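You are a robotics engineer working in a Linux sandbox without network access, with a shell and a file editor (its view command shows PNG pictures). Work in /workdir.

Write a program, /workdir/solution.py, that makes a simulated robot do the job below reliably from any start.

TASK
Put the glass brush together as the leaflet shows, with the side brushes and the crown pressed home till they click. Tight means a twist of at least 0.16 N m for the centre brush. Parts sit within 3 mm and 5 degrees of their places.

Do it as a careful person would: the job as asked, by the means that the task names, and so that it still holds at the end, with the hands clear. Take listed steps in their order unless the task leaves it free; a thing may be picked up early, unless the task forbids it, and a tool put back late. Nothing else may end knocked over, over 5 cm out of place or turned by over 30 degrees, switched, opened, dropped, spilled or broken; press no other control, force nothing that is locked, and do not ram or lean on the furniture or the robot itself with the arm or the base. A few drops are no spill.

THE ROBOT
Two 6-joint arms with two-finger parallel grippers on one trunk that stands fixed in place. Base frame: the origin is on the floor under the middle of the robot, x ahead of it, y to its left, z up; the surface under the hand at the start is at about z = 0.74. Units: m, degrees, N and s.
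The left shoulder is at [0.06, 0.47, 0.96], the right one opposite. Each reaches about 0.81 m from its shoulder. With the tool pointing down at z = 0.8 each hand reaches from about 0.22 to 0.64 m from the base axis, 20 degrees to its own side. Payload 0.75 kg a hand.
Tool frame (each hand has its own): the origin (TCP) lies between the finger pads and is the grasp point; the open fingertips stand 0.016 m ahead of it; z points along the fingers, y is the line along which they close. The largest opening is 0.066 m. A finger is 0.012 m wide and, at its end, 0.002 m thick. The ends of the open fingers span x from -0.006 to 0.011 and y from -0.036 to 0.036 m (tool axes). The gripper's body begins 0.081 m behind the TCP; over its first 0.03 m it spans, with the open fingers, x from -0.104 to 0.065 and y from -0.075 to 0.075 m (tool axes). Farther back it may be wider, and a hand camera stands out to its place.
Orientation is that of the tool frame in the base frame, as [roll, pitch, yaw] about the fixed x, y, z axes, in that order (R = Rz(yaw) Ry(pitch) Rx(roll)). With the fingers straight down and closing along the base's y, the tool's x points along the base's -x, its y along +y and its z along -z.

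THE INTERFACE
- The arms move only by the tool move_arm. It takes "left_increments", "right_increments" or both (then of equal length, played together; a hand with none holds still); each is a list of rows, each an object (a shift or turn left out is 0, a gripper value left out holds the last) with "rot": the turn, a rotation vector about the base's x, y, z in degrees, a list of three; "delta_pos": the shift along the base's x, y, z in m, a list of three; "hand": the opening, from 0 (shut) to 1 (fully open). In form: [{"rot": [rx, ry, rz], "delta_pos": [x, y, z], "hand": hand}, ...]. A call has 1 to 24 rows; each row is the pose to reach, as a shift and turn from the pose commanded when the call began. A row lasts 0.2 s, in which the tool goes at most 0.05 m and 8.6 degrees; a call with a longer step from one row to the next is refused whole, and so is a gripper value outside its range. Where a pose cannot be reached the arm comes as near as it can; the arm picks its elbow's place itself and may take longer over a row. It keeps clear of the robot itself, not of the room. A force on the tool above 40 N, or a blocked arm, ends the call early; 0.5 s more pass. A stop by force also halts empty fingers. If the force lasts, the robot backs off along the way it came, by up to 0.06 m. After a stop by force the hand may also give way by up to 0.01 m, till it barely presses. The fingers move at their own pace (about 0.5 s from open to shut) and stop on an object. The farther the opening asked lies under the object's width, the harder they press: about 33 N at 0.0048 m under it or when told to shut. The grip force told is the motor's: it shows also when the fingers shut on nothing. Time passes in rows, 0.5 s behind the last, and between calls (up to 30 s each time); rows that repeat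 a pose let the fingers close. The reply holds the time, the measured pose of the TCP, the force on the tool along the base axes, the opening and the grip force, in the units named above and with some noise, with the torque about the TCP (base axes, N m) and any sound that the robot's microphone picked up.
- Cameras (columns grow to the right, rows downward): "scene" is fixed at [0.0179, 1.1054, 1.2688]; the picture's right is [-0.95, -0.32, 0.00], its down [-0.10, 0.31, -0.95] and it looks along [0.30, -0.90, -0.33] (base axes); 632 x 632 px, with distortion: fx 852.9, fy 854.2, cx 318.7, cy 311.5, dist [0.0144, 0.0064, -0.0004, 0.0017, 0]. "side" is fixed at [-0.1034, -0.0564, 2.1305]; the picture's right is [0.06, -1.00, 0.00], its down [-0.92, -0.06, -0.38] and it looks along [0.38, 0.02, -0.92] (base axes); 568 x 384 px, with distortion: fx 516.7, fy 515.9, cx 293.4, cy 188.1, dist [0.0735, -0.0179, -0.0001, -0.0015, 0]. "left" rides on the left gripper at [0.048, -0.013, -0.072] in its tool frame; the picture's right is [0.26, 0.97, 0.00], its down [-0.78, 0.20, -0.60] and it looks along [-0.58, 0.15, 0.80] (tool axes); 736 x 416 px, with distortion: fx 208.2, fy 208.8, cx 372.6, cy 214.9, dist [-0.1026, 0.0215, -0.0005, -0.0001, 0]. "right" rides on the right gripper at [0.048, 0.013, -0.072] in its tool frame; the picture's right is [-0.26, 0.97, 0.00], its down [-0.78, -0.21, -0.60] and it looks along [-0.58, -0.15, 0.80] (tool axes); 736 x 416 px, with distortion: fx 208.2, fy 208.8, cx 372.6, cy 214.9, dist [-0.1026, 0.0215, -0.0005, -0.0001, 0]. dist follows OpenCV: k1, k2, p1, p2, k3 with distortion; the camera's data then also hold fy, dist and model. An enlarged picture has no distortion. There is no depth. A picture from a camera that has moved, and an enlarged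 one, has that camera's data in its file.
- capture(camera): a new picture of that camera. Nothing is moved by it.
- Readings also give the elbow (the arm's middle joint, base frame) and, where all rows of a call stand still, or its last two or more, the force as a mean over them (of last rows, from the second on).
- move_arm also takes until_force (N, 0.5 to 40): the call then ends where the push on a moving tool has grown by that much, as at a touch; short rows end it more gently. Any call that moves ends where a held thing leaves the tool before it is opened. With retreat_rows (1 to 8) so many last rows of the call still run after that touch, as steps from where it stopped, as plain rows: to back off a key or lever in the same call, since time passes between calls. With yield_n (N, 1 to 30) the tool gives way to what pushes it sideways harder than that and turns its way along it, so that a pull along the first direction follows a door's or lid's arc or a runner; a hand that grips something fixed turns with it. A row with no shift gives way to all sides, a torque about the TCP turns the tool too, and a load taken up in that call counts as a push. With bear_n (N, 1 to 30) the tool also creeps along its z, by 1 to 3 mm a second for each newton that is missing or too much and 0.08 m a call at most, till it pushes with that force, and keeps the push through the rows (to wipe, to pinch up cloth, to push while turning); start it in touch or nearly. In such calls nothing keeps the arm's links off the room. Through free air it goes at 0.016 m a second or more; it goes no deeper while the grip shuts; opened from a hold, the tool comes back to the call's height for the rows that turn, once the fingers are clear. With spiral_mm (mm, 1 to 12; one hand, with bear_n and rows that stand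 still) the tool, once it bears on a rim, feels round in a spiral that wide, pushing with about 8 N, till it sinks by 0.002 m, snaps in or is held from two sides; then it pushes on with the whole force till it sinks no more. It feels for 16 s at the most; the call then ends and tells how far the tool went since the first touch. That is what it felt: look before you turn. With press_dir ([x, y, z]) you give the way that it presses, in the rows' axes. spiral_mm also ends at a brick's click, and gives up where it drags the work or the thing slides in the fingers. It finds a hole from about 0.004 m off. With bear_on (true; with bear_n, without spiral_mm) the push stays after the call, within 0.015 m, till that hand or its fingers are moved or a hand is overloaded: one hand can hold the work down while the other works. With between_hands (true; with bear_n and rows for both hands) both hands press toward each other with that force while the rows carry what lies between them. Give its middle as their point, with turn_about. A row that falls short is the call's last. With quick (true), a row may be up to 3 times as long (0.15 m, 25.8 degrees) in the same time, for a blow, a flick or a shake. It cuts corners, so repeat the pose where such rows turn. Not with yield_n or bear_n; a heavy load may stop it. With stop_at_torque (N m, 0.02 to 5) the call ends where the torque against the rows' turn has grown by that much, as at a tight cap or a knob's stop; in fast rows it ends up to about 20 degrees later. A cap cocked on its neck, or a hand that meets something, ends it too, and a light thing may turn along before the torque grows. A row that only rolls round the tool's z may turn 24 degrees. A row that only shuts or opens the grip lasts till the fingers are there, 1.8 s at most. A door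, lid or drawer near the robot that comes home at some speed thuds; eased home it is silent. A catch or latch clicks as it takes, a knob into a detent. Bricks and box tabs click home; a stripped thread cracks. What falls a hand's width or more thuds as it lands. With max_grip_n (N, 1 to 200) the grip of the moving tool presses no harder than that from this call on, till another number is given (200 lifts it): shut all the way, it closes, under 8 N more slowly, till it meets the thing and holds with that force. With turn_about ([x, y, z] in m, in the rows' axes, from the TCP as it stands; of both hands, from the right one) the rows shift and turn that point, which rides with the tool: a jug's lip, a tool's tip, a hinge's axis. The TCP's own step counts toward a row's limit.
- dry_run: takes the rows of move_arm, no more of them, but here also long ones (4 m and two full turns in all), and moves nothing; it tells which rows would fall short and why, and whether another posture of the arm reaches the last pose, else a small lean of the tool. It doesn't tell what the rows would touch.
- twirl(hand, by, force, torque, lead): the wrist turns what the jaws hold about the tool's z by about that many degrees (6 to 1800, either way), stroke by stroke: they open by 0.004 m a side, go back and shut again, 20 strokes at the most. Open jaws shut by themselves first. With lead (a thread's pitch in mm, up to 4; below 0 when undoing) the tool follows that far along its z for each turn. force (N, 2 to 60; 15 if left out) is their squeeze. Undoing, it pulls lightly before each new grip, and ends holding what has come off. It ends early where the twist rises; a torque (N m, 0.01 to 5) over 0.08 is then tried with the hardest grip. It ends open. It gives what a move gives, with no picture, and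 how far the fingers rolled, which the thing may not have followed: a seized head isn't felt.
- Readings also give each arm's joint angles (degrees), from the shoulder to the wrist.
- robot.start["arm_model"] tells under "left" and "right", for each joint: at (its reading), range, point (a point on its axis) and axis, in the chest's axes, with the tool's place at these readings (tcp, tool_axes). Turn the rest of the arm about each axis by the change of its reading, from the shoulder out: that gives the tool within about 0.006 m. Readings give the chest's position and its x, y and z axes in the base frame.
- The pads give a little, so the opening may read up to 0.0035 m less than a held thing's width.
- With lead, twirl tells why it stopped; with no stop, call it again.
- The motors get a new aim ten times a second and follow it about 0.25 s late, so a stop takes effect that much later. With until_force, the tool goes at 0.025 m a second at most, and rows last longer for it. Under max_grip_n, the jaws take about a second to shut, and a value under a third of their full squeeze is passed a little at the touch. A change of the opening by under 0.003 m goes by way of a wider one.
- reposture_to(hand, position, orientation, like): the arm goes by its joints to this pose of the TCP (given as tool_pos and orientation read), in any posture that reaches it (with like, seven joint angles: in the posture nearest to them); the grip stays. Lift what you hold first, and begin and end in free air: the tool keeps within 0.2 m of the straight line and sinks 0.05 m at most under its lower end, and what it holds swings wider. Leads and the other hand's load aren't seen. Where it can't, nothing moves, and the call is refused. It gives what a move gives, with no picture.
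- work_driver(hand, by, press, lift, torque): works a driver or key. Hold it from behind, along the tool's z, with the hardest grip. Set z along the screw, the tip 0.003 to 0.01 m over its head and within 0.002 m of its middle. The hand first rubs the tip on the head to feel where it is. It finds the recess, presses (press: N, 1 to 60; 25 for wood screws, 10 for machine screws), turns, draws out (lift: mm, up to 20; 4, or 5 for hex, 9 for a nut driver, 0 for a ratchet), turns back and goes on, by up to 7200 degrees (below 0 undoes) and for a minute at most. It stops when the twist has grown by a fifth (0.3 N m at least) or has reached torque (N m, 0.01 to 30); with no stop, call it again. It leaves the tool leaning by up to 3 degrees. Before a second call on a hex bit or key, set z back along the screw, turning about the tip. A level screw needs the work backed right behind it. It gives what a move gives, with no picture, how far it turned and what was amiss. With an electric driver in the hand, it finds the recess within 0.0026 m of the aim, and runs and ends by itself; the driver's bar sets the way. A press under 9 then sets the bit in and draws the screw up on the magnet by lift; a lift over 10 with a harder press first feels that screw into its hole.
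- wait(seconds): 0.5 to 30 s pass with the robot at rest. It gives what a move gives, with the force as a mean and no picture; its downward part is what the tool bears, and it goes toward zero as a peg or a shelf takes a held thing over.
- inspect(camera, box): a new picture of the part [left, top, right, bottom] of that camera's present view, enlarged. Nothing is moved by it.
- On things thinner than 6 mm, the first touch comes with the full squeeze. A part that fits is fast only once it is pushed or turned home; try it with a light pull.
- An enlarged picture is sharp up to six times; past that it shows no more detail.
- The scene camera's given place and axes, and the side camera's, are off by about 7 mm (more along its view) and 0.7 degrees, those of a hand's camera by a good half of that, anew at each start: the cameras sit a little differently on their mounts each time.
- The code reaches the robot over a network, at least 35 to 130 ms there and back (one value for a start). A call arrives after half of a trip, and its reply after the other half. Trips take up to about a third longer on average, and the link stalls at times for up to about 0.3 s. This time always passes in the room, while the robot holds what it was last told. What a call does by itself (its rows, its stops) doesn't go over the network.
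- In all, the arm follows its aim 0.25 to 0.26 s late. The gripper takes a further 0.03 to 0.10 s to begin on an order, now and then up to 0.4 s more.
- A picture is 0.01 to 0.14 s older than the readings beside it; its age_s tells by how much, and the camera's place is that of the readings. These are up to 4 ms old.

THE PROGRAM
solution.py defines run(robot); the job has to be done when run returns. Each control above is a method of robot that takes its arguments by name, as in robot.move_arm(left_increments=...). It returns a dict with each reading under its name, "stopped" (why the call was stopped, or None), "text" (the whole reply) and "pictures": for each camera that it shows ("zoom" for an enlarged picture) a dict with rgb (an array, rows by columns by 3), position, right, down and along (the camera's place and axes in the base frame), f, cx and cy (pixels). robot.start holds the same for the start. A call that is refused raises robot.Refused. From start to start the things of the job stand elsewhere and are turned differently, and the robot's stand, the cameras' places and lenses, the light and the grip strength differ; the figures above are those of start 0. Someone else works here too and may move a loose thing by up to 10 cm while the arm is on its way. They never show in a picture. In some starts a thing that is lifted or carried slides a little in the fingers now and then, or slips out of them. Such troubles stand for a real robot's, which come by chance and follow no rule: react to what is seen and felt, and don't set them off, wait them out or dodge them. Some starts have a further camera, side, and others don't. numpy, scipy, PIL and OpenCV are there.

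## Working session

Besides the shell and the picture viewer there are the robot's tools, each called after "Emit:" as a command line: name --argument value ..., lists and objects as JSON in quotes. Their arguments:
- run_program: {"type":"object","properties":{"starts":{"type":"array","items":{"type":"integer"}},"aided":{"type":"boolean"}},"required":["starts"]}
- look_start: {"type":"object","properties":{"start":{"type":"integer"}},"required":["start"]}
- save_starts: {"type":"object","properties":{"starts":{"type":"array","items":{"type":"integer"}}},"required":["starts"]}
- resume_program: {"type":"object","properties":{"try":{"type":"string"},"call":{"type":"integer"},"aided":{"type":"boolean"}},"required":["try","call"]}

Start 0 reads:
t: 0.0
left_tool_pos: [0.3659, 0.2036, 1.0511]
left_orientation: [179.6, -0.4, 180.0]
left_force: [-0.1, 0.4, -0.7]
left_moment: [0.03, -0.01, 0.01]
left_width: 0.0661
left_gripper_force: 0.0
left_joint angles: [41.1, 9.4, 0.0, 79.6, 0.0, 91.6, 41.0]
left_elbow: [0.1411, 0.399, 1.246]
right_tool_pos: [0.3164, -0.1585, 1.0353]
right_orientation: [-179.6, -0.5, -179.9]
right_force: [0.7, 0.3, -1.3]
right_moment: [0.04, -0.01, 0.01]
right_width: 0.0661
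right_gripper_force: 0.1
right_joint angles: [50.5, 9.1, 0.0, 83.2, 0.2, 88.4, 50.3]
right_elbow: [0.1271, -0.3881, 1.247]
chest position: [-0.0002, 0.0, 0.9599]
chest axes: [[1.0, 0.0, 0.0], [0.0, 1.0, 0.0], [0.0, 0.0, 1.0]]
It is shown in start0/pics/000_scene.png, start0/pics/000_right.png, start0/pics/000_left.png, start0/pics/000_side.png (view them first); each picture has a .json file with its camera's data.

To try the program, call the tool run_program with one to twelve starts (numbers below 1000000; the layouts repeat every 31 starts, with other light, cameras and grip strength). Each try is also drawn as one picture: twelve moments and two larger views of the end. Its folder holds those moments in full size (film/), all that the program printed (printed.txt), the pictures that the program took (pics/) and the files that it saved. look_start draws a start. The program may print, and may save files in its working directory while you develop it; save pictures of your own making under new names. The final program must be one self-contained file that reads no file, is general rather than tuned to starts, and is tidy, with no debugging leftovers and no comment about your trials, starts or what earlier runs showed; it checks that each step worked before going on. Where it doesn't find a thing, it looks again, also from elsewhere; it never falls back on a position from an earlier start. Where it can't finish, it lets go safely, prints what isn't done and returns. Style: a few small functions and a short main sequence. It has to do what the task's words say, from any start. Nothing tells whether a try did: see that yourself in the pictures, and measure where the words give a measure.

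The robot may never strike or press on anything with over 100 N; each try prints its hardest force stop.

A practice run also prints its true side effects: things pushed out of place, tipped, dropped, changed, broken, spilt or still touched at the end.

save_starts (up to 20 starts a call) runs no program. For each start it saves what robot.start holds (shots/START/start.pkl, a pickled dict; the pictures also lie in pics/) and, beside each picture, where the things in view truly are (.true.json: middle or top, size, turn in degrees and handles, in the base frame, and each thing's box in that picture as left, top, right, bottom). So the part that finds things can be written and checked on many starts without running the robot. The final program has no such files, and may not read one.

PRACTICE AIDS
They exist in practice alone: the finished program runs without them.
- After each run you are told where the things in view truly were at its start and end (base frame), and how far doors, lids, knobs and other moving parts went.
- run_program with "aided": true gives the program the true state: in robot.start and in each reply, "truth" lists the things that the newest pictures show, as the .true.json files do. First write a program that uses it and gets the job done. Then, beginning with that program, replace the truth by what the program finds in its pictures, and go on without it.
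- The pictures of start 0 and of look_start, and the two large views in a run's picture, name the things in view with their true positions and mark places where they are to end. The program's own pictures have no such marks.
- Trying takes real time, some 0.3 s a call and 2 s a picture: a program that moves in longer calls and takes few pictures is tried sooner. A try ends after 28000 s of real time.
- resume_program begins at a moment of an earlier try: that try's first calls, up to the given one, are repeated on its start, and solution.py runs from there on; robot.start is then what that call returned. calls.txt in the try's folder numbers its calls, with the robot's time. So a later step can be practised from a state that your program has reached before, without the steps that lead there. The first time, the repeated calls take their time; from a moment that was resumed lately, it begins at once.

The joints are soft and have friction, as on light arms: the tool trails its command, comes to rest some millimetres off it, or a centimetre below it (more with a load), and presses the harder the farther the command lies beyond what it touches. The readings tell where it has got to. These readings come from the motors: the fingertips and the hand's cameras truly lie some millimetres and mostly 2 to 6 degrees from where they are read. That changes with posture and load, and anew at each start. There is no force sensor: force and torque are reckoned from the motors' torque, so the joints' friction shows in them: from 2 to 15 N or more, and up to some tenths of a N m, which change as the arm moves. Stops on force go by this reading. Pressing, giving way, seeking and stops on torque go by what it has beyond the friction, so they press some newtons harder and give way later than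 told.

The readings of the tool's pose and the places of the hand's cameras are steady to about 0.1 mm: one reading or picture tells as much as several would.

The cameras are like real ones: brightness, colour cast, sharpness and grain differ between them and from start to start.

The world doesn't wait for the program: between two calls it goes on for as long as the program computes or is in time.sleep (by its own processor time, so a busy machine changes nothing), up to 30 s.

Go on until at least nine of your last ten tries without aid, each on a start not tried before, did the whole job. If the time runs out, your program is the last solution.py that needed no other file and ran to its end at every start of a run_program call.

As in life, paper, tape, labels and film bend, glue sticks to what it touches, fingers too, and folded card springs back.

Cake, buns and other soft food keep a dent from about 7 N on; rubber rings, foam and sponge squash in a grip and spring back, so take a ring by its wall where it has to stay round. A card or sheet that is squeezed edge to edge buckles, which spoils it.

```bash
cd /workdir; ls -laR . | head -50; cat start0/pics/*.json; nproc; free -g; python3 -V
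```

```text
.:
total 16
drwxr-xr-x  4 agent agent 4096 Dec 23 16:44 .
drwxr-xr-x 22 root  root  4096 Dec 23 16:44 ..
drwxr-xr-x  2 agent agent 4096 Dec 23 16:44 pics
drwxr-xr-x  3 agent agent 4096 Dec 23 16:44 start0

./pics:
total 8
drwxr-xr-x 2 agent agent 4096 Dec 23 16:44 .
drwxr-xr-x 4 agent agent 4096 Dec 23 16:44 ..

./start0:
total 12
drwxr-xr-x 3 agent agent 4096 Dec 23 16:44 .
drwxr-xr-x 4 agent agent 4096 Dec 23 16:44 ..
drwxr-xr-x 2 agent agent 4096 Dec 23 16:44 pics

./start0/pics:
total 1604
drwxr-xr-x 2 agent agent   4096 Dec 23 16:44 .
drwxr-xr-x 3 agent agent   4096 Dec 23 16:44 ..
-rw-r--r-- 1 agent agent    274 Jan  1  1970 000_left.json
-rw-r--r-- 1 agent agent 365342 Jan  1  1970 000_left.png
-rw-r--r-- 1 agent agent    278 Jan  1  1970 000_right.json
-rw-r--r-- 1 agent agent 465985 Jan  1  1970 000_right.png
-rw-r--r-- 1 agent agent    276 Jan  1  1970 000_scene.json
-rw-r--r-- 1 agent agent 485052 Jan  1  1970 000_scene.png
-rw-r--r-- 1 agent agent    278 Jan  1  1970 000_side.json
-rw-r--r-- 1 agent agent 293584 Jan  1  1970 000_side.png
{"position": [0.3188, 0.1904, 1.1231], "right": [-0.2544, 0.9671, 0.0091], "down": [0.7815, 0.2, 0.5911], "along": [0.5697, 0.1575, -0.8066], "f": 208.2, "cx": 372.6, "cy": 214.9, "fy": 208.8, "dist": [-0.1026, 0.0215, -0.0005, -0.0001, 0], "model": "radial", "age_s": 0.03}{"position": [0.2684, -0.1451, 1.1078], "right": [0.2559, 0.9667, -0.0105], "down": [0.7821, -0.2007, 0.59], "along": [0.5682, -0.1593, -0.8074], "f": 208.2, "cx": 372.6, "cy": 214.9, "fy": 208.8, "dist": [-0.1026, 0.0215, -0.0005, -0.0001, 0], "model": "radial", "age_s": 0.02}{"position": [0.0179, 1.1054, 1.2688], "right": [-0.947, -0.3212, 0.0], "down": [-0.1049, 0.3093, -0.9452], "along": [0.3036, -0.8951, -0.3266], "f": 852.9, "cx": 318.7,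 "cy": 311.5, "fy": 854.2, "dist": [0.0144, 0.0064, -0.0004, 0.0017, 0], "model": "radial", "age_s": 0.091}{"position": [-0.1034, -0.0564, 2.1305], "right": [0.0606, -0.9982, 0.0], "down": [-0.9222, -0.056, -0.3827], "along": [0.382, 0.0232, -0.9239], "f": 516.7, "cx": 293.4, "cy": 188.1, "fy": 515.9, "dist": [0.0735, -0.0179, -0.0001, -0.0015, 0], "model": "radial", "age_s": 0.119}2
               total        used        free      shared  buff/cache   available
Mem:               3           0           3           0           0           3
Swap:              0           0           0
Python 3.13.15
```

View /workdir/start0/pics/000_scene.png

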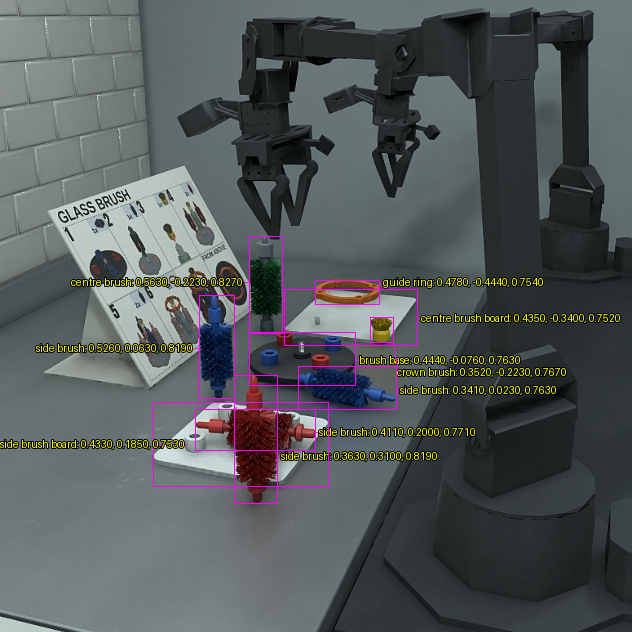

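View /workdir/start0/pics/000_right.png

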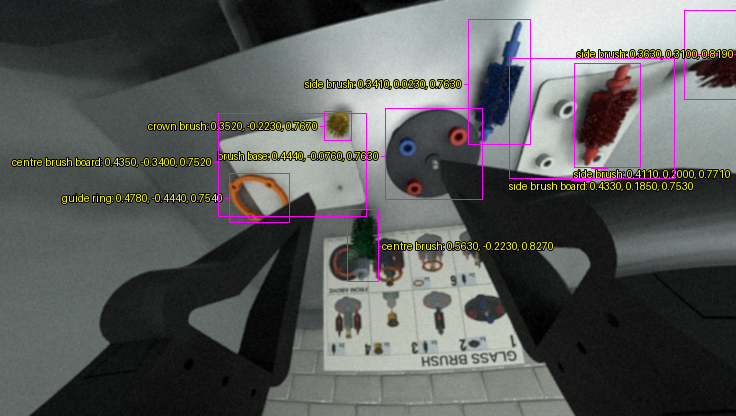

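View /workdir/start0/pics/000_left.png

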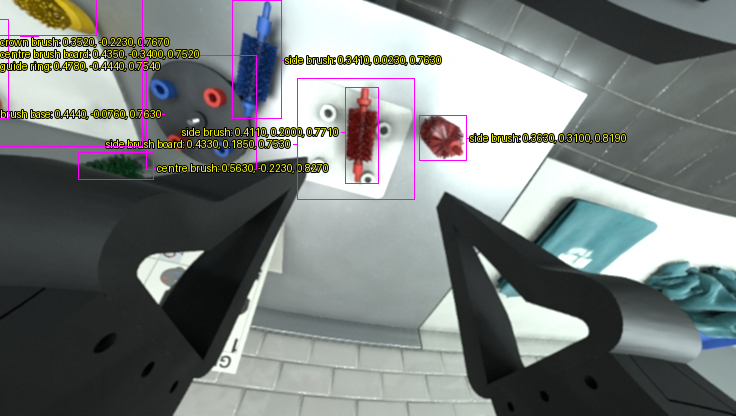

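View /workdir/start0/pics/000_side.png

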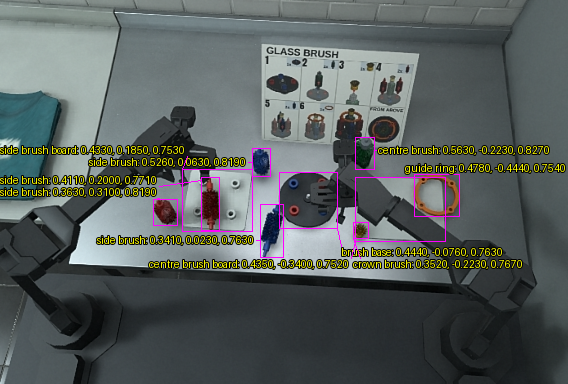

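Emit:
save_starts --starts '[0,1,2,3,4,5,6,7,8,9,10,11,12,13,14,15]'

```text
shots/0: start.pkl, pics/000_scene.true.json, pics/000_right.true.json, pics/000_left.true.json, pics/000_side.true.json
shots/1: start.pkl, pics/000_scene.true.json, pics/000_right.true.json, pics/000_left.true.json, pics/000_side.true.json
shots/2: start.pkl, pics/000_scene.true.json, pics/000_right.true.json, pics/000_left.true.json, pics/000_side.true.json
shots/3: start.pkl, pics/000_scene.true.json, pics/000_right.true.json, pics/000_left.true.json, pics/000_side.true.json
shots/4: start.pkl, pics/000_scene.true.json, pics/000_right.true.json, pics/000_left.true.json, pics/000_side.true.json
shots/5: start.pkl, pics/000_scene.true.json, pics/000_right.true.json, pics/000_left.true.json, pics/000_side.true.json
shots/6: start.pkl, pics/000_scene.true.json, pics/000_right.true.json, pics/000_left.true.json, pics/000_side.true.json
shots/7: start.pkl, pics/000_scene.true.json, pics/000_right.true.json, pics/000_left.true.json, pics/000_side.true.json
shots/8: start.pkl, pics/000_scene.true.json, pics/000_right.true.json, pics/000_left.true.json, pics/000_side.true.json
shots/9: start.pkl, pics/000_scene.true.json, pics/000_right.true.json, pics/000_left.true.json, pics/000_side.true.json
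shots/10: start.pkl, pics/000_scene.true.json, pics/000_right.true.json, pics/000_left.true.json, pics/000_side.true.json
shots/11: start.pkl, pics/000_scene.true.json, pics/000_right.true.json, pics/000_left.true.json, pics/000_side.true.json
shots/12: start.pkl, pics/000_scene.true.json, pics/000_right.true.json, pics/000_left.true.json, pics/000_side.true.json
shots/13: start.pkl, pics/000_scene.true.json, pics/000_right.true.json, pics/000_left.true.json, pics/000_side.true.json
shots/14: start.pkl, pics/000_scene.true.json, pics/000_right.true.json, pics/000_left.true.json, pics/000_side.true.json
shots/15: start.pkl, pics/000_scene.true.json, pics/000_right.true.json, pics/000_left.true.json, pics/000_side.true.json
```

```bash
cd /workdir; cat > solution.py <<'E'
import pickle
def run(robot):
    print({k:(v if k!='pictures' else list(v)) for k,v in robot.start.items()})
    print([a for a in dir(robot) if not a.startswith('__')])
    for cam,box in [('side',[255,35,425,150]),('side',[255,55,345,105]),('side',[335,55,425,105]),('side',[255,95,345,145]),('side',[335,95,425,145]),('scene',[40,160,260,390]),('scene',[230,220,420,420]),('scene',[150,330,340,510])]:
        r=robot.inspect(camera=cam,box=box)
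        print(r['text']); print({k:v for k,v in r['pictures']['zoom'].items() if k!='rgb'}, r['pictures']['zoom']['rgb'].shape)
E
```

```text
(no output)
```

Emit:
run_program --starts '[0]' --aided true

```text
start 0: the program ran to its end; ended at 1 s after 8 calls; force stops 0; side effects: none; picture: runs/002_start0/film.png
truly, at the start (base frame, m): brush base middle [0.444, -0.076, 0.763], turned -86.0 degrees; guide ring middle [0.478, -0.444, 0.754], turned 84.0 degrees; centre brush middle [0.563, -0.223, 0.827], turned 56.0 degrees; crown brush middle [0.352, -0.223, 0.767], turned 101.0 degrees; side brush middle [0.363, 0.31, 0.819], turned -31.0 degrees; side brush middle [0.526, 0.063, 0.819], turned -153.0 degrees; side brush middle [0.341, 0.023, 0.763], turned 79.0 degrees; side brush middle [0.411, 0.2, 0.771], turned 98.0 degrees; side brush board middle [0.433, 0.185, 0.753], turned -92.0 degrees; centre brush board middle [0.435, -0.34, 0.752], turned -90.0 degrees
truly, at the end (base frame, m): brush base middle [0.444, -0.076, 0.763], turned -86.0 degrees; guide ring middle [0.478, -0.444, 0.754], turned 84.0 degrees; centre brush middle [0.563, -0.223, 0.827], turned 56.0 degrees; crown brush middle [0.352, -0.223, 0.767], turned 101.0 degrees; side brush middle [0.363, 0.31, 0.819], turned -31.0 degrees; side brush middle [0.526, 0.063, 0.819], turned -153.0 degrees; side brush middle [0.341, 0.023, 0.763], turned 79.0 degrees; side brush middle [0.411, 0.2, 0.771], turned 98.0 degrees; side brush board middle [0.433, 0.185, 0.753], turned -92.0 degrees; centre brush board middle [0.435, -0.34, 0.752], turned -90.0 degrees
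: [[-1.0, -0.0012, 0.0093], [-0.0013, 1.0, -0.0073], [-0.0093, -0.0073, -0.9999]]}}}
['Refused', '_answer', '_n', 'start']
3.35 times; it has an f, cx and cy of its own
{'position': array([-0.1034, -0.0564,  2.1305]), 'right': array([ 0.0606, -0.9982,  0.    ]), 'down': array([-0.9222, -0.056 , -0.3827]), 'along': array([ 0.382 ,  0.0232, -0.9239]), 'f': 1730.5, 'cx': 128.6, 'cy': 510.0, 'age_s': 0.112} (383, 568, 3)
6.32 times; it has an f, cx and cy of its own
{'position': array([-0.1034, -0.0564,  2.1305]), 'right': array([ 0.0606, -0.9982,  0.    ]), 'down': array([-0.9222, -0.056 , -0.3827]), 'along': array([ 0.382 ,  0.0232, -0.9239]), 'f': 3268.0, 'cx': 242.2, 'cy': 873.5, 'age_s': 0.115} (383, 568, 3)
6.35 times; it has an f, cx and cy of its own
{'position': array([-0.1034, -0.0564,  2.1305]), 'right': array([ 0.0606, -0.9982,  0.    ]), 'down': array([-0.9222, -0.056 , -0.3827]), 'along': array([ 0.382 ,  0.0232, -0.9239]), 'f': 3282.8, 'cx': -263.7, 'cy': 875.4, 'age_s': 0.119} (383, 568, 3)
6.31 times; it has an f, cx and cy of its own
{'position': array([-0.1034, -0.0564,  2.1305]), 'right': array([ 0.0606, -0.9982,  0.    ]), 'down': array([-0.9222, -0.056 , -0.3827]), 'along': array([ 0.382 ,  0.0232, -0.9239]), 'f': 3262.1, 'cx': 242.3, 'cy': 620.9, 'age_s': 0.102} (383, 568, 3)
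6.34 times; it has an f, cx and cy of its own
{'position': array([-0.1034, -0.0564,  2.1305]), 'right': array([ 0.0606, -0.9982,  0.    ]), 'down': array([-0.9222, -0.056 , -0.3827]), 'along': array([ 0.382 ,  0.0232, -0.9239]), 'f': 3276.9, 'cx': -263.2, 'cy': 622.4, 'age_s': 0.105} (383, 568, 3)
2.75 times; it has an f, cx and cy of its own
{'position': array([0.0179, 1.1054, 1.2688]), 'right': array([-0.947 , -0.3212,  0.    ]), 'down': array([-0.1049,  0.3093, -0.9452]), 'along': array([ 0.3036, -0.8951, -0.3266]), 'f': 2347.1, 'cx': 780.2, 'cy': 416.0, 'age_s': 0.071} (632, 632, 3)
3.16 times; it has an f, cx and cy of its own
{'position': array([0.0179, 1.1054, 1.2688]), 'right': array([-0.947 , -0.3212,  0.    ]), 'down': array([-0.1049,  0.3093, -0.9452]), 'along': array([ 0.3036, -0.8951, -0.3266]), 'f': 2698.7, 'cx': 296.2, 'cy': 289.1, 'age_s': 0.074} (632, 632, 3)
3.33 times; it has an f, cx and cy of its own
{'position': array([0.0179, 1.1054, 1.2688]), 'right': array([-0.947 , -0.3212,  0.    ]), 'down': array([-0.1049,  0.3093, -0.9452]), 'along': array([ 0.3036, -0.8951, -0.3266]), 'f': 2836.4, 'cx': 561.1, 'cy': -44.3, 'age_s': 0.068} (632, 632, 3)
```

```bash
cd /workdir; ls -R runs | head -50; cat runs/002_start0/printed.txt | head -c 7000; cat shots/0/pics/000_scene.true.json; cat runs/002_start0/calls.txt
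```

```text
runs:
002_start0

runs/002_start0:
calls.txt
film
film.png
pics
printed.txt
solution.py

runs/002_start0/film:
00_0s.png
01_0s.png
02_0s.png
03_0s.png
04_0s.png
05_0s.png
06_1s.png
07_1s.png
08_1s.png
09_1s.png
10_1s.png
11_1s.png

runs/002_start0/pics:
000_left.json
000_left.png
000_right.json
000_right.png
000_scene.json
000_scene.png
000_side.json
000_side.png
001_zoom.json
001_zoom.png
002_zoom.json
002_zoom.png
003_zoom.json
003_zoom.png
004_zoom.json
004_zoom.png
005_zoom.json
005_zoom.png
006_zoom.json
006_zoom.png
007_zoom.json
007_zoom.png
008_zoom.json
008_zoom.png
{'stopped': None, 'text': 't: 0.0\nleft_tool_pos: [0.3659, 0.2036, 1.0511]\nleft_orientation: [179.6, -0.4, 180.0]\nleft_force: [-0.1, 0.4, -0.7]\nleft_moment: [0.03, -0.01, 0.01]\nleft_width: 0.0661\nleft_gripper_force: 0.0\nleft_joint angles: [41.1, 9.4, 0.0, 79.6, 0.0, 91.6, 41.0]\nleft_elbow: [0.1411, 0.399, 1.246]\nright_tool_pos: [0.3164, -0.1585, 1.0353]\nright_orientation: [-179.6, -0.5, -179.9]\nright_force: [0.7, 0.3, -1.3]\nright_moment: [0.04, -0.01, 0.01]\nright_width: 0.0661\nright_gripper_force: 0.1\nright_joint angles: [50.5, 9.1, 0.0, 83.2, 0.2, 88.4, 50.3]\nright_elbow: [0.1271, -0.3881, 1.247]\nchest position: [-0.0002, 0.0, 0.9599]\nchest axes: [[1.0, 0.0, 0.0], [0.0, 1.0, 0.0], [0.0, 0.0, 1.0]]', 't': 0.0, 'left_tool_pos': [0.3659, 0.2036, 1.0511], 'left_orientation': [179.6, -0.4, 180.0], 'left_force': [-0.1, 0.4, -0.7], 'left_moment': [0.03, -0.01, 0.01], 'left_width': 0.0661, 'left_gripper_force': 0.0, 'left_joint angles': [41.1, 9.4, 0.0, 79.6, 0.0, 91.6, 41.0], 'left_elbow': [0.1411, 0.399, 1.246], 'right_tool_pos': [0.3164, -0.1585, 1.0353], 'right_orientation': [-179.6, -0.5, -179.9], 'right_force': [0.7, 0.3, -1.3], 'right_moment': [0.04, -0.01, 0.01], 'right_width':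 0.0661, 'right_gripper_force': 0.1, 'right_joint angles': [50.5, 9.1, 0.0, 83.2, 0.2, 88.4, 50.3], 'right_elbow': [0.1271, -0.3881, 1.247], 'chest position': [-0.0002, 0.0, 0.9599], 'chest axes': [[1.0, 0.0, 0.0], [0.0, 1.0, 0.0], [0.0, 0.0, 1.0]], 'truth': [{'name': 'brush base', 'centre': [0.444, -0.076, 0.763], 'size': [0.17, 0.17, 0.046], 'yaw': -86.0, 'tilt': 0, 'foot_top_z': [0.74, 0.786]}, {'name': 'guide ring', 'centre': [0.478, -0.444, 0.754], 'size': [0.126, 0.126, 0.012], 'yaw': 84.0, 'tilt': 0, 'foot_top_z': [0.747, 0.76]}, {'name': 'centre brush', 'centre': [0.563, -0.223, 0.827], 'size': [0.054, 0.054, 0.174], 'yaw': 56.0, 'tilt': 0, 'foot_top_z': [0.74, 0.914]}, {'name': 'crown brush', 'centre': [0.352, -0.223, 0.767], 'size': [0.038, 0.038, 0.038], 'yaw': 101.0, 'tilt': 0, 'foot_top_z': [0.748, 0.785]}, {'name': 'side brush', 'centre': [0.363, 0.31, 0.819], 'size': [0.046, 0.046, 0.158], 'yaw': -31.0, 'tilt': 0, 'foot_top_z': [0.74, 0.898]}, {'name': 'side brush', 'centre': [0.526, 0.063, 0.819], 'size': [0.046, 0.046, 0.158], 'yaw': -153.0, 'tilt': 0, 'foot_top_z': [0.74, 0.898]}, {'name': 'side brush', 'centre': [0.341, 0.023, 0.763], 'size': [0.046, 0.046, 0.158], 'yaw': 79.0, 'tilt': 90, 'foot_top_z': [0.731, 0.794]}, {'name': 'side brush', 'centre': [0.411, 0.2, 0.771], 'size': [0.046, 0.046, 0.158], 'yaw': 98.0, 'tilt': 90, 'foot_top_z': [0.748, 0.794]}, {'name': 'side brush board', 'centre': [0.433, 0.185, 0.753], 'size': [0.18, 0.18, 0.026], 'yaw': -92.0, 'tilt': 0, 'foot_top_z': [0.74, 0.766]}, {'name': 'centre brush board', 'centre': [0.435, -0.34, 0.752], 'size': [0.25, 0.19, 0.024], 'yaw': -90.0, 'tilt': 0, 'foot_top_z': [0.74, 0.764]}], 'pictures': ['scene', 'right', 'left', 'side'], 'arm_model': {'left': {'at': [41.08, 9.44, 0.0, 79.65, 0.0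, 91.57, 41.0], 'range': [[-175.0, 175.0], [-104.0, 70.0], [0.0, 0.0], [2.0, 178.0], [-175.0, 175.0], [-105.0, 126.0], [-175.0, 175.0]], 'point': [[0.06, 0.47, -0.048], [0.06, 0.47, 0.0], [0.06, 0.47, 0.0], [0.1414, 0.3991, 0.2862], [0.2921, 0.2677, 0.2894], [0.3675, 0.202, 0.291], [0.3666, 0.2028, 0.1862]], 'axis': [[0.0, 0.0, -1.0], [0.6571, 0.7538, 0.0], [0.0, 0.0, 0.0], [0.6571, 0.7538, 0.0], [-0.7537, 0.657, -0.0159], [0.6571, 0.7538, 0.0001], [0.0086, -0.0076, 0.9999]], 'slides': [False, False, False, False, False, False, False], 'tcp': [0.3658, 0.2035, 0.0912], 'tool_axes': [[-1.0, 0.0006, 0.0078], [0.0006, 1.0, 0.0076], [-0.0078, 0.0076, -0.9999]]}, 'right': {'at': [50.45, 9.05, 0.0, 83.22, 0.18, 88.42, 50.33], 'range': [[-175.0, 175.0], [-104.0, 70.0], [0.0, 0.0], [2.0, 178.0], [-175.0, 175.0], [-105.0, 126.0], [-175.0, 175.0]], 'point': [[0.06, -0.47, -0.0481], [0.06, -0.47, 0.0], [0.06, -0.47, 0.0], [0.1275, -0.3883, 0.2869], [0.2547, -0.2342, 0.279], [0.3184, -0.1571, 0.275], [0.3173, -0.1579, 0.1703]], 'axis': [[0.0, 0.0, 1.0], [-0.7711, 0.6367, 0.0], [0.0, 0.0, 0.0], [-0.7711, 0.6367, 0.0], [0.6362, 0.7705, -0.0396], [-0.771, 0.6368, 0.0031], [-0.0101, -0.0073, -0.9999]], 'slides': [False, False, False, False, False, False, False], 'tcp': [0.3164, -0.1586, 0.0753], 'tool_axes': [[-1.0, -0.0012, 0.0093], [-0.0013, 1.0, -0.0073], [-0.0093, -0.0073, -0.9999]]}}}
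['Refused', '_answer', '_n', 'start']
3.35 times; it has an f, cx and cy of its own
{'position': array([-0.1034, -0.0564,  2.1305]), 'right': array([ 0.0606, -0.9982,  0.    ]), 'down': array([-0.9222, -0.056 , -0.3827]), 'along': array([ 0.382 ,  0.0232, -0.9239]), 'f': 1730.5, 'cx': 128.6, 'cy': 510.0, 'age_s': 0.112} (383, 568, 3)
6.32 times; it has an f, cx and cy of its own
{'position': array([-0.1034, -0.0564,  2.1305]), 'right': array([ 0.0606, -0.9982,  0.    ]), 'down': array([-0.9222, -0.056 , -0.3827]), 'along': array([ 0.382 ,  0.0232, -0.9239]), 'f': 3268.0, 'cx': 242.2, 'cy': 873.5, 'age_s': 0.115} (383, 568, 3)
6.35 times; it has an f, cx and cy of its own
{'position': array([-0.1034, -0.0564,  2.1305]), 'right': array([ 0.0606, -0.9982,  0.    ]), 'down': array([-0.9222, -0.056 , -0.3827]), 'along': array([ 0.382 ,  0.0232, -0.9239]), 'f': 3282.8, 'cx': -263.7, 'cy': 875.4, 'age_s': 0.119} (383, 568, 3)
6.31 times; it has an f, cx and cy of its own
{'position': array([-0.1034, -0.0564,  2.1305]), 'right': array([ 0.0606, -0.9982,  0.    ]), 'down': array([-0.9222, -0.056 , -0.3827]), 'along': array([ 0.382 ,  0.0232, -0.9239]), 'f': 3262.1, 'cx': 242.3, 'cy': 620.9, 'age_s': 0.102} (383, 568, 3)
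6.34 times; it has an f, cx and cy of its own
{'position': array([-0.1034, -0.0564,  2.1305]), 'right': array([ 0.0606, -0.9982,  0.    ]), 'down': array([-0.9222, -0.056 , -0.3827]), 'along': array([ 0.382 ,  0.0232, -0.9239]), 'f': 3276.9, 'cx': -263.2, 'cy': 622.4, 'age_s': 0.105} (383, 568, 3)
2.75 times; it has an f, cx and cy of its own
{'position': array([0.0179, 1.1054, 1.2688]), 'right': array([-0.947 , -0.3212,  0.    ]), 'down': array([-0.1049,  0.3093, -0.9452]), 'along': array([ 0.3036, -0.8951, -0.3266]), 'f': 2347.1, 'cx': 780.2, 'cy': 416.0, 'age_s': 0.071} (632, 632, 3)
3.16 times; it has an f, cx and cy of its own
{'position': array([0.0179, 1.1054, 1.2688]), 'right': array([-0.947 , -0.3212,  0.    ]), 'down': array([-0.1049,  0.3093, -0.9452]), 'along': array([ 0.3036, -0.8951, -0.3266]), 'f': 2698.7, 'cx': 296.2, 'cy': 289.1, 'age_s': 0.074} (632, 632, 3)
3.33 times; it has an f, cx and cy of its own
{'position': array([0.0179, 1.1054, 1.2688]), 'right': array([-0.947 , -0.3212,  0.    ]), 'down': array([-0.1049,  0.3093, -0.9452]), 'along': array([ 0.3036, -0.8951, -0.3266]), 'f': 2836.4, 'cx': 561.1, 'cy': -44.3, 'age_s': 0.068} (632, 632, 3)
{"time_s": 0.0, "things": [{"name": "brush base", "centre": [0.444, -0.076, 0.763], "size": [0.17, 0.17, 0.046], "yaw": -86.0, "tilt": 0, "foot_top_z": [0.74, 0.786], "box": [249, 332, 355, 385]}, {"name": "guide ring", "centre": [0.478, -0.444, 0.754], "size": [0.126, 0.126, 0.012], "yaw": 84.0, "tilt": 0, "foot_top_z": [0.747, 0.76], "box": [315, 280, 379, 304]}, {"name": "centre brush", "centre": [0.563, -0.223, 0.827], "size": [0.054, 0.054, 0.174], "yaw": 56.0, "tilt": 0, "foot_top_z": [0.74, 0.914], "box": [249, 236, 282, 333]}, {"name": "crown brush", "centre": [0.352, -0.223, 0.767], "size": [0.038, 0.038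, 0.038], "yaw": 101.0, "tilt": 0, "foot_top_z": [0.748, 0.785], "box": [370, 317, 393, 342]}, {"name": "side brush", "centre": [0.363, 0.31, 0.819], "size": [0.046, 0.046, 0.158], "yaw": -31.0, "tilt": 0, "foot_top_z": [0.74, 0.898], "box": [234, 375, 277, 503]}, {"name": "side brush", "centre": [0.526, 0.063, 0.819], "size": [0.046, 0.046, 0.158], "yaw": -153.0, "tilt": 0, "foot_top_z": [0.74, 0.898], "box": [199, 295, 234, 398]}, {"name": "side brush", "centre": [0.341, 0.023, 0.763], "size": [0.046, 0.046, 0.158], "yaw": 79.0, "tilt": 90, "foot_top_z": [0.731, 0.794], "box": [298, 366, 396, 409]}, {"name": "side brush", "centre": [0.411, 0.2, 0.771], "size": [0.046, 0.046, 0.158], "yaw": 98.0, "tilt": 90, "foot_top_z": [0.748, 0.794], "box": [195, 409, 315, 450]}, {"name": "side brush board", "centre": [0.433, 0.185, 0.753], "size": [0.18, 0.18, 0.026], "yaw": -92.0, "tilt": 0, "foot_top_z": [0.74, 0.766], "box": [153, 402, 328, 486]}, {"name": "centre brush board", "centre": [0.435, -0.34, 0.752], "size": [0.25, 0.19, 0.024], "yaw": -90.0, "tilt": 0, "foot_top_z": [0.74, 0.764], "box": [284, 289, 417, 345]}]}1 0.1 s inspect
2 0.1 s inspect
3 0.2 s inspect
4 0.2 s inspect
5 0.3 s inspect
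6 0.4 s inspect
7 0.5 s inspect
8 0.5 s inspect
```

View /workdir/runs/002_start0/film.png

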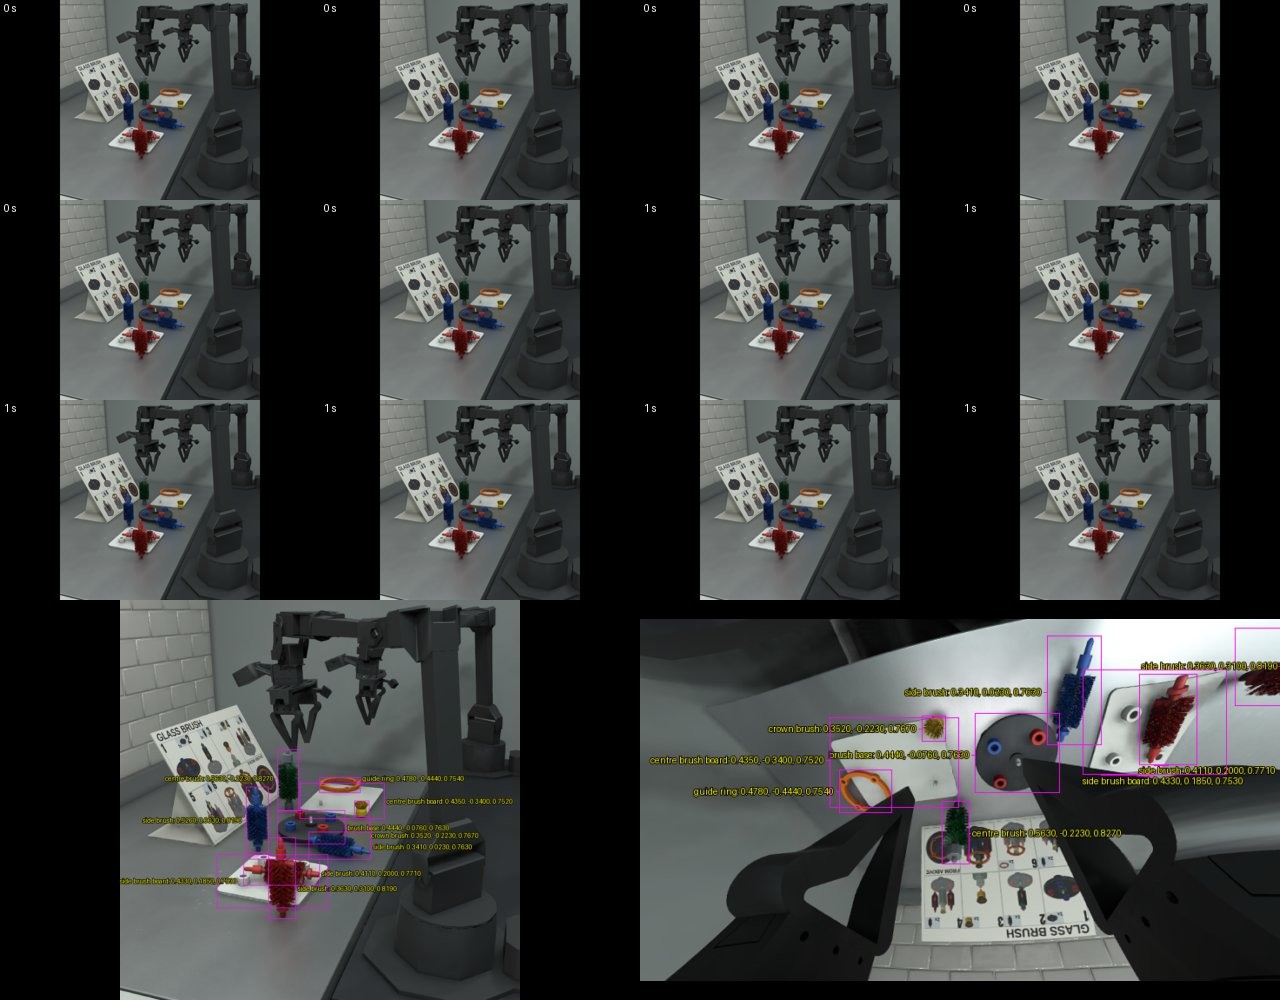

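```bash
cd /workdir; mkdir -p dev; cat > dev/mont.py <<'E'
import sys
from PIL import Image, ImageDraw
def mont(out, files, cols=2, scale=1.0, label=True):
    ims=[Image.open(f).convert('RGB') if isinstance(f,str) else Image.fromarray(f) for f in files]
    ims=[i.resize((int(i.width*scale),int(i.height*scale)),Image.LANCZOS) for i in ims]
    w=max(i.width for i in ims); h=max(i.height for i in ims)
    rows=(len(ims)+cols-1)//cols
    M=Image.new('RGB',(w*cols,h*rows))
    d=ImageDraw.Draw(M)
    for k,i in enumerate(ims):
        M.paste(i,((k%cols)*w,(k//cols)*h))
        if label: d.text(((k%cols)*w+3,(k//cols)*h+3), files[k].replace('runs/','').replace('pics/','')[-32:] if isinstance(files[k],str) else str(k), fill=(255,255,0))
    M.save(out)
if __name__=='__main__':
    mont(sys.argv[1], sys.argv[4:], int(sys.argv[2]), float(sys.argv[3]))
E
P=runs/002_start0/pics; python3 dev/mont.py /tmp/a.png 2 1.3 $P/002_zoom.png $P/003_zoom.png $P/004_zoom.png $P/005_zoom.png;  python3 dev/mont.py /tmp/b.png 3 1 $P/006_zoom.png $P/007_zoom.png $P/008_zoom.png
```

```text
(no output)
```

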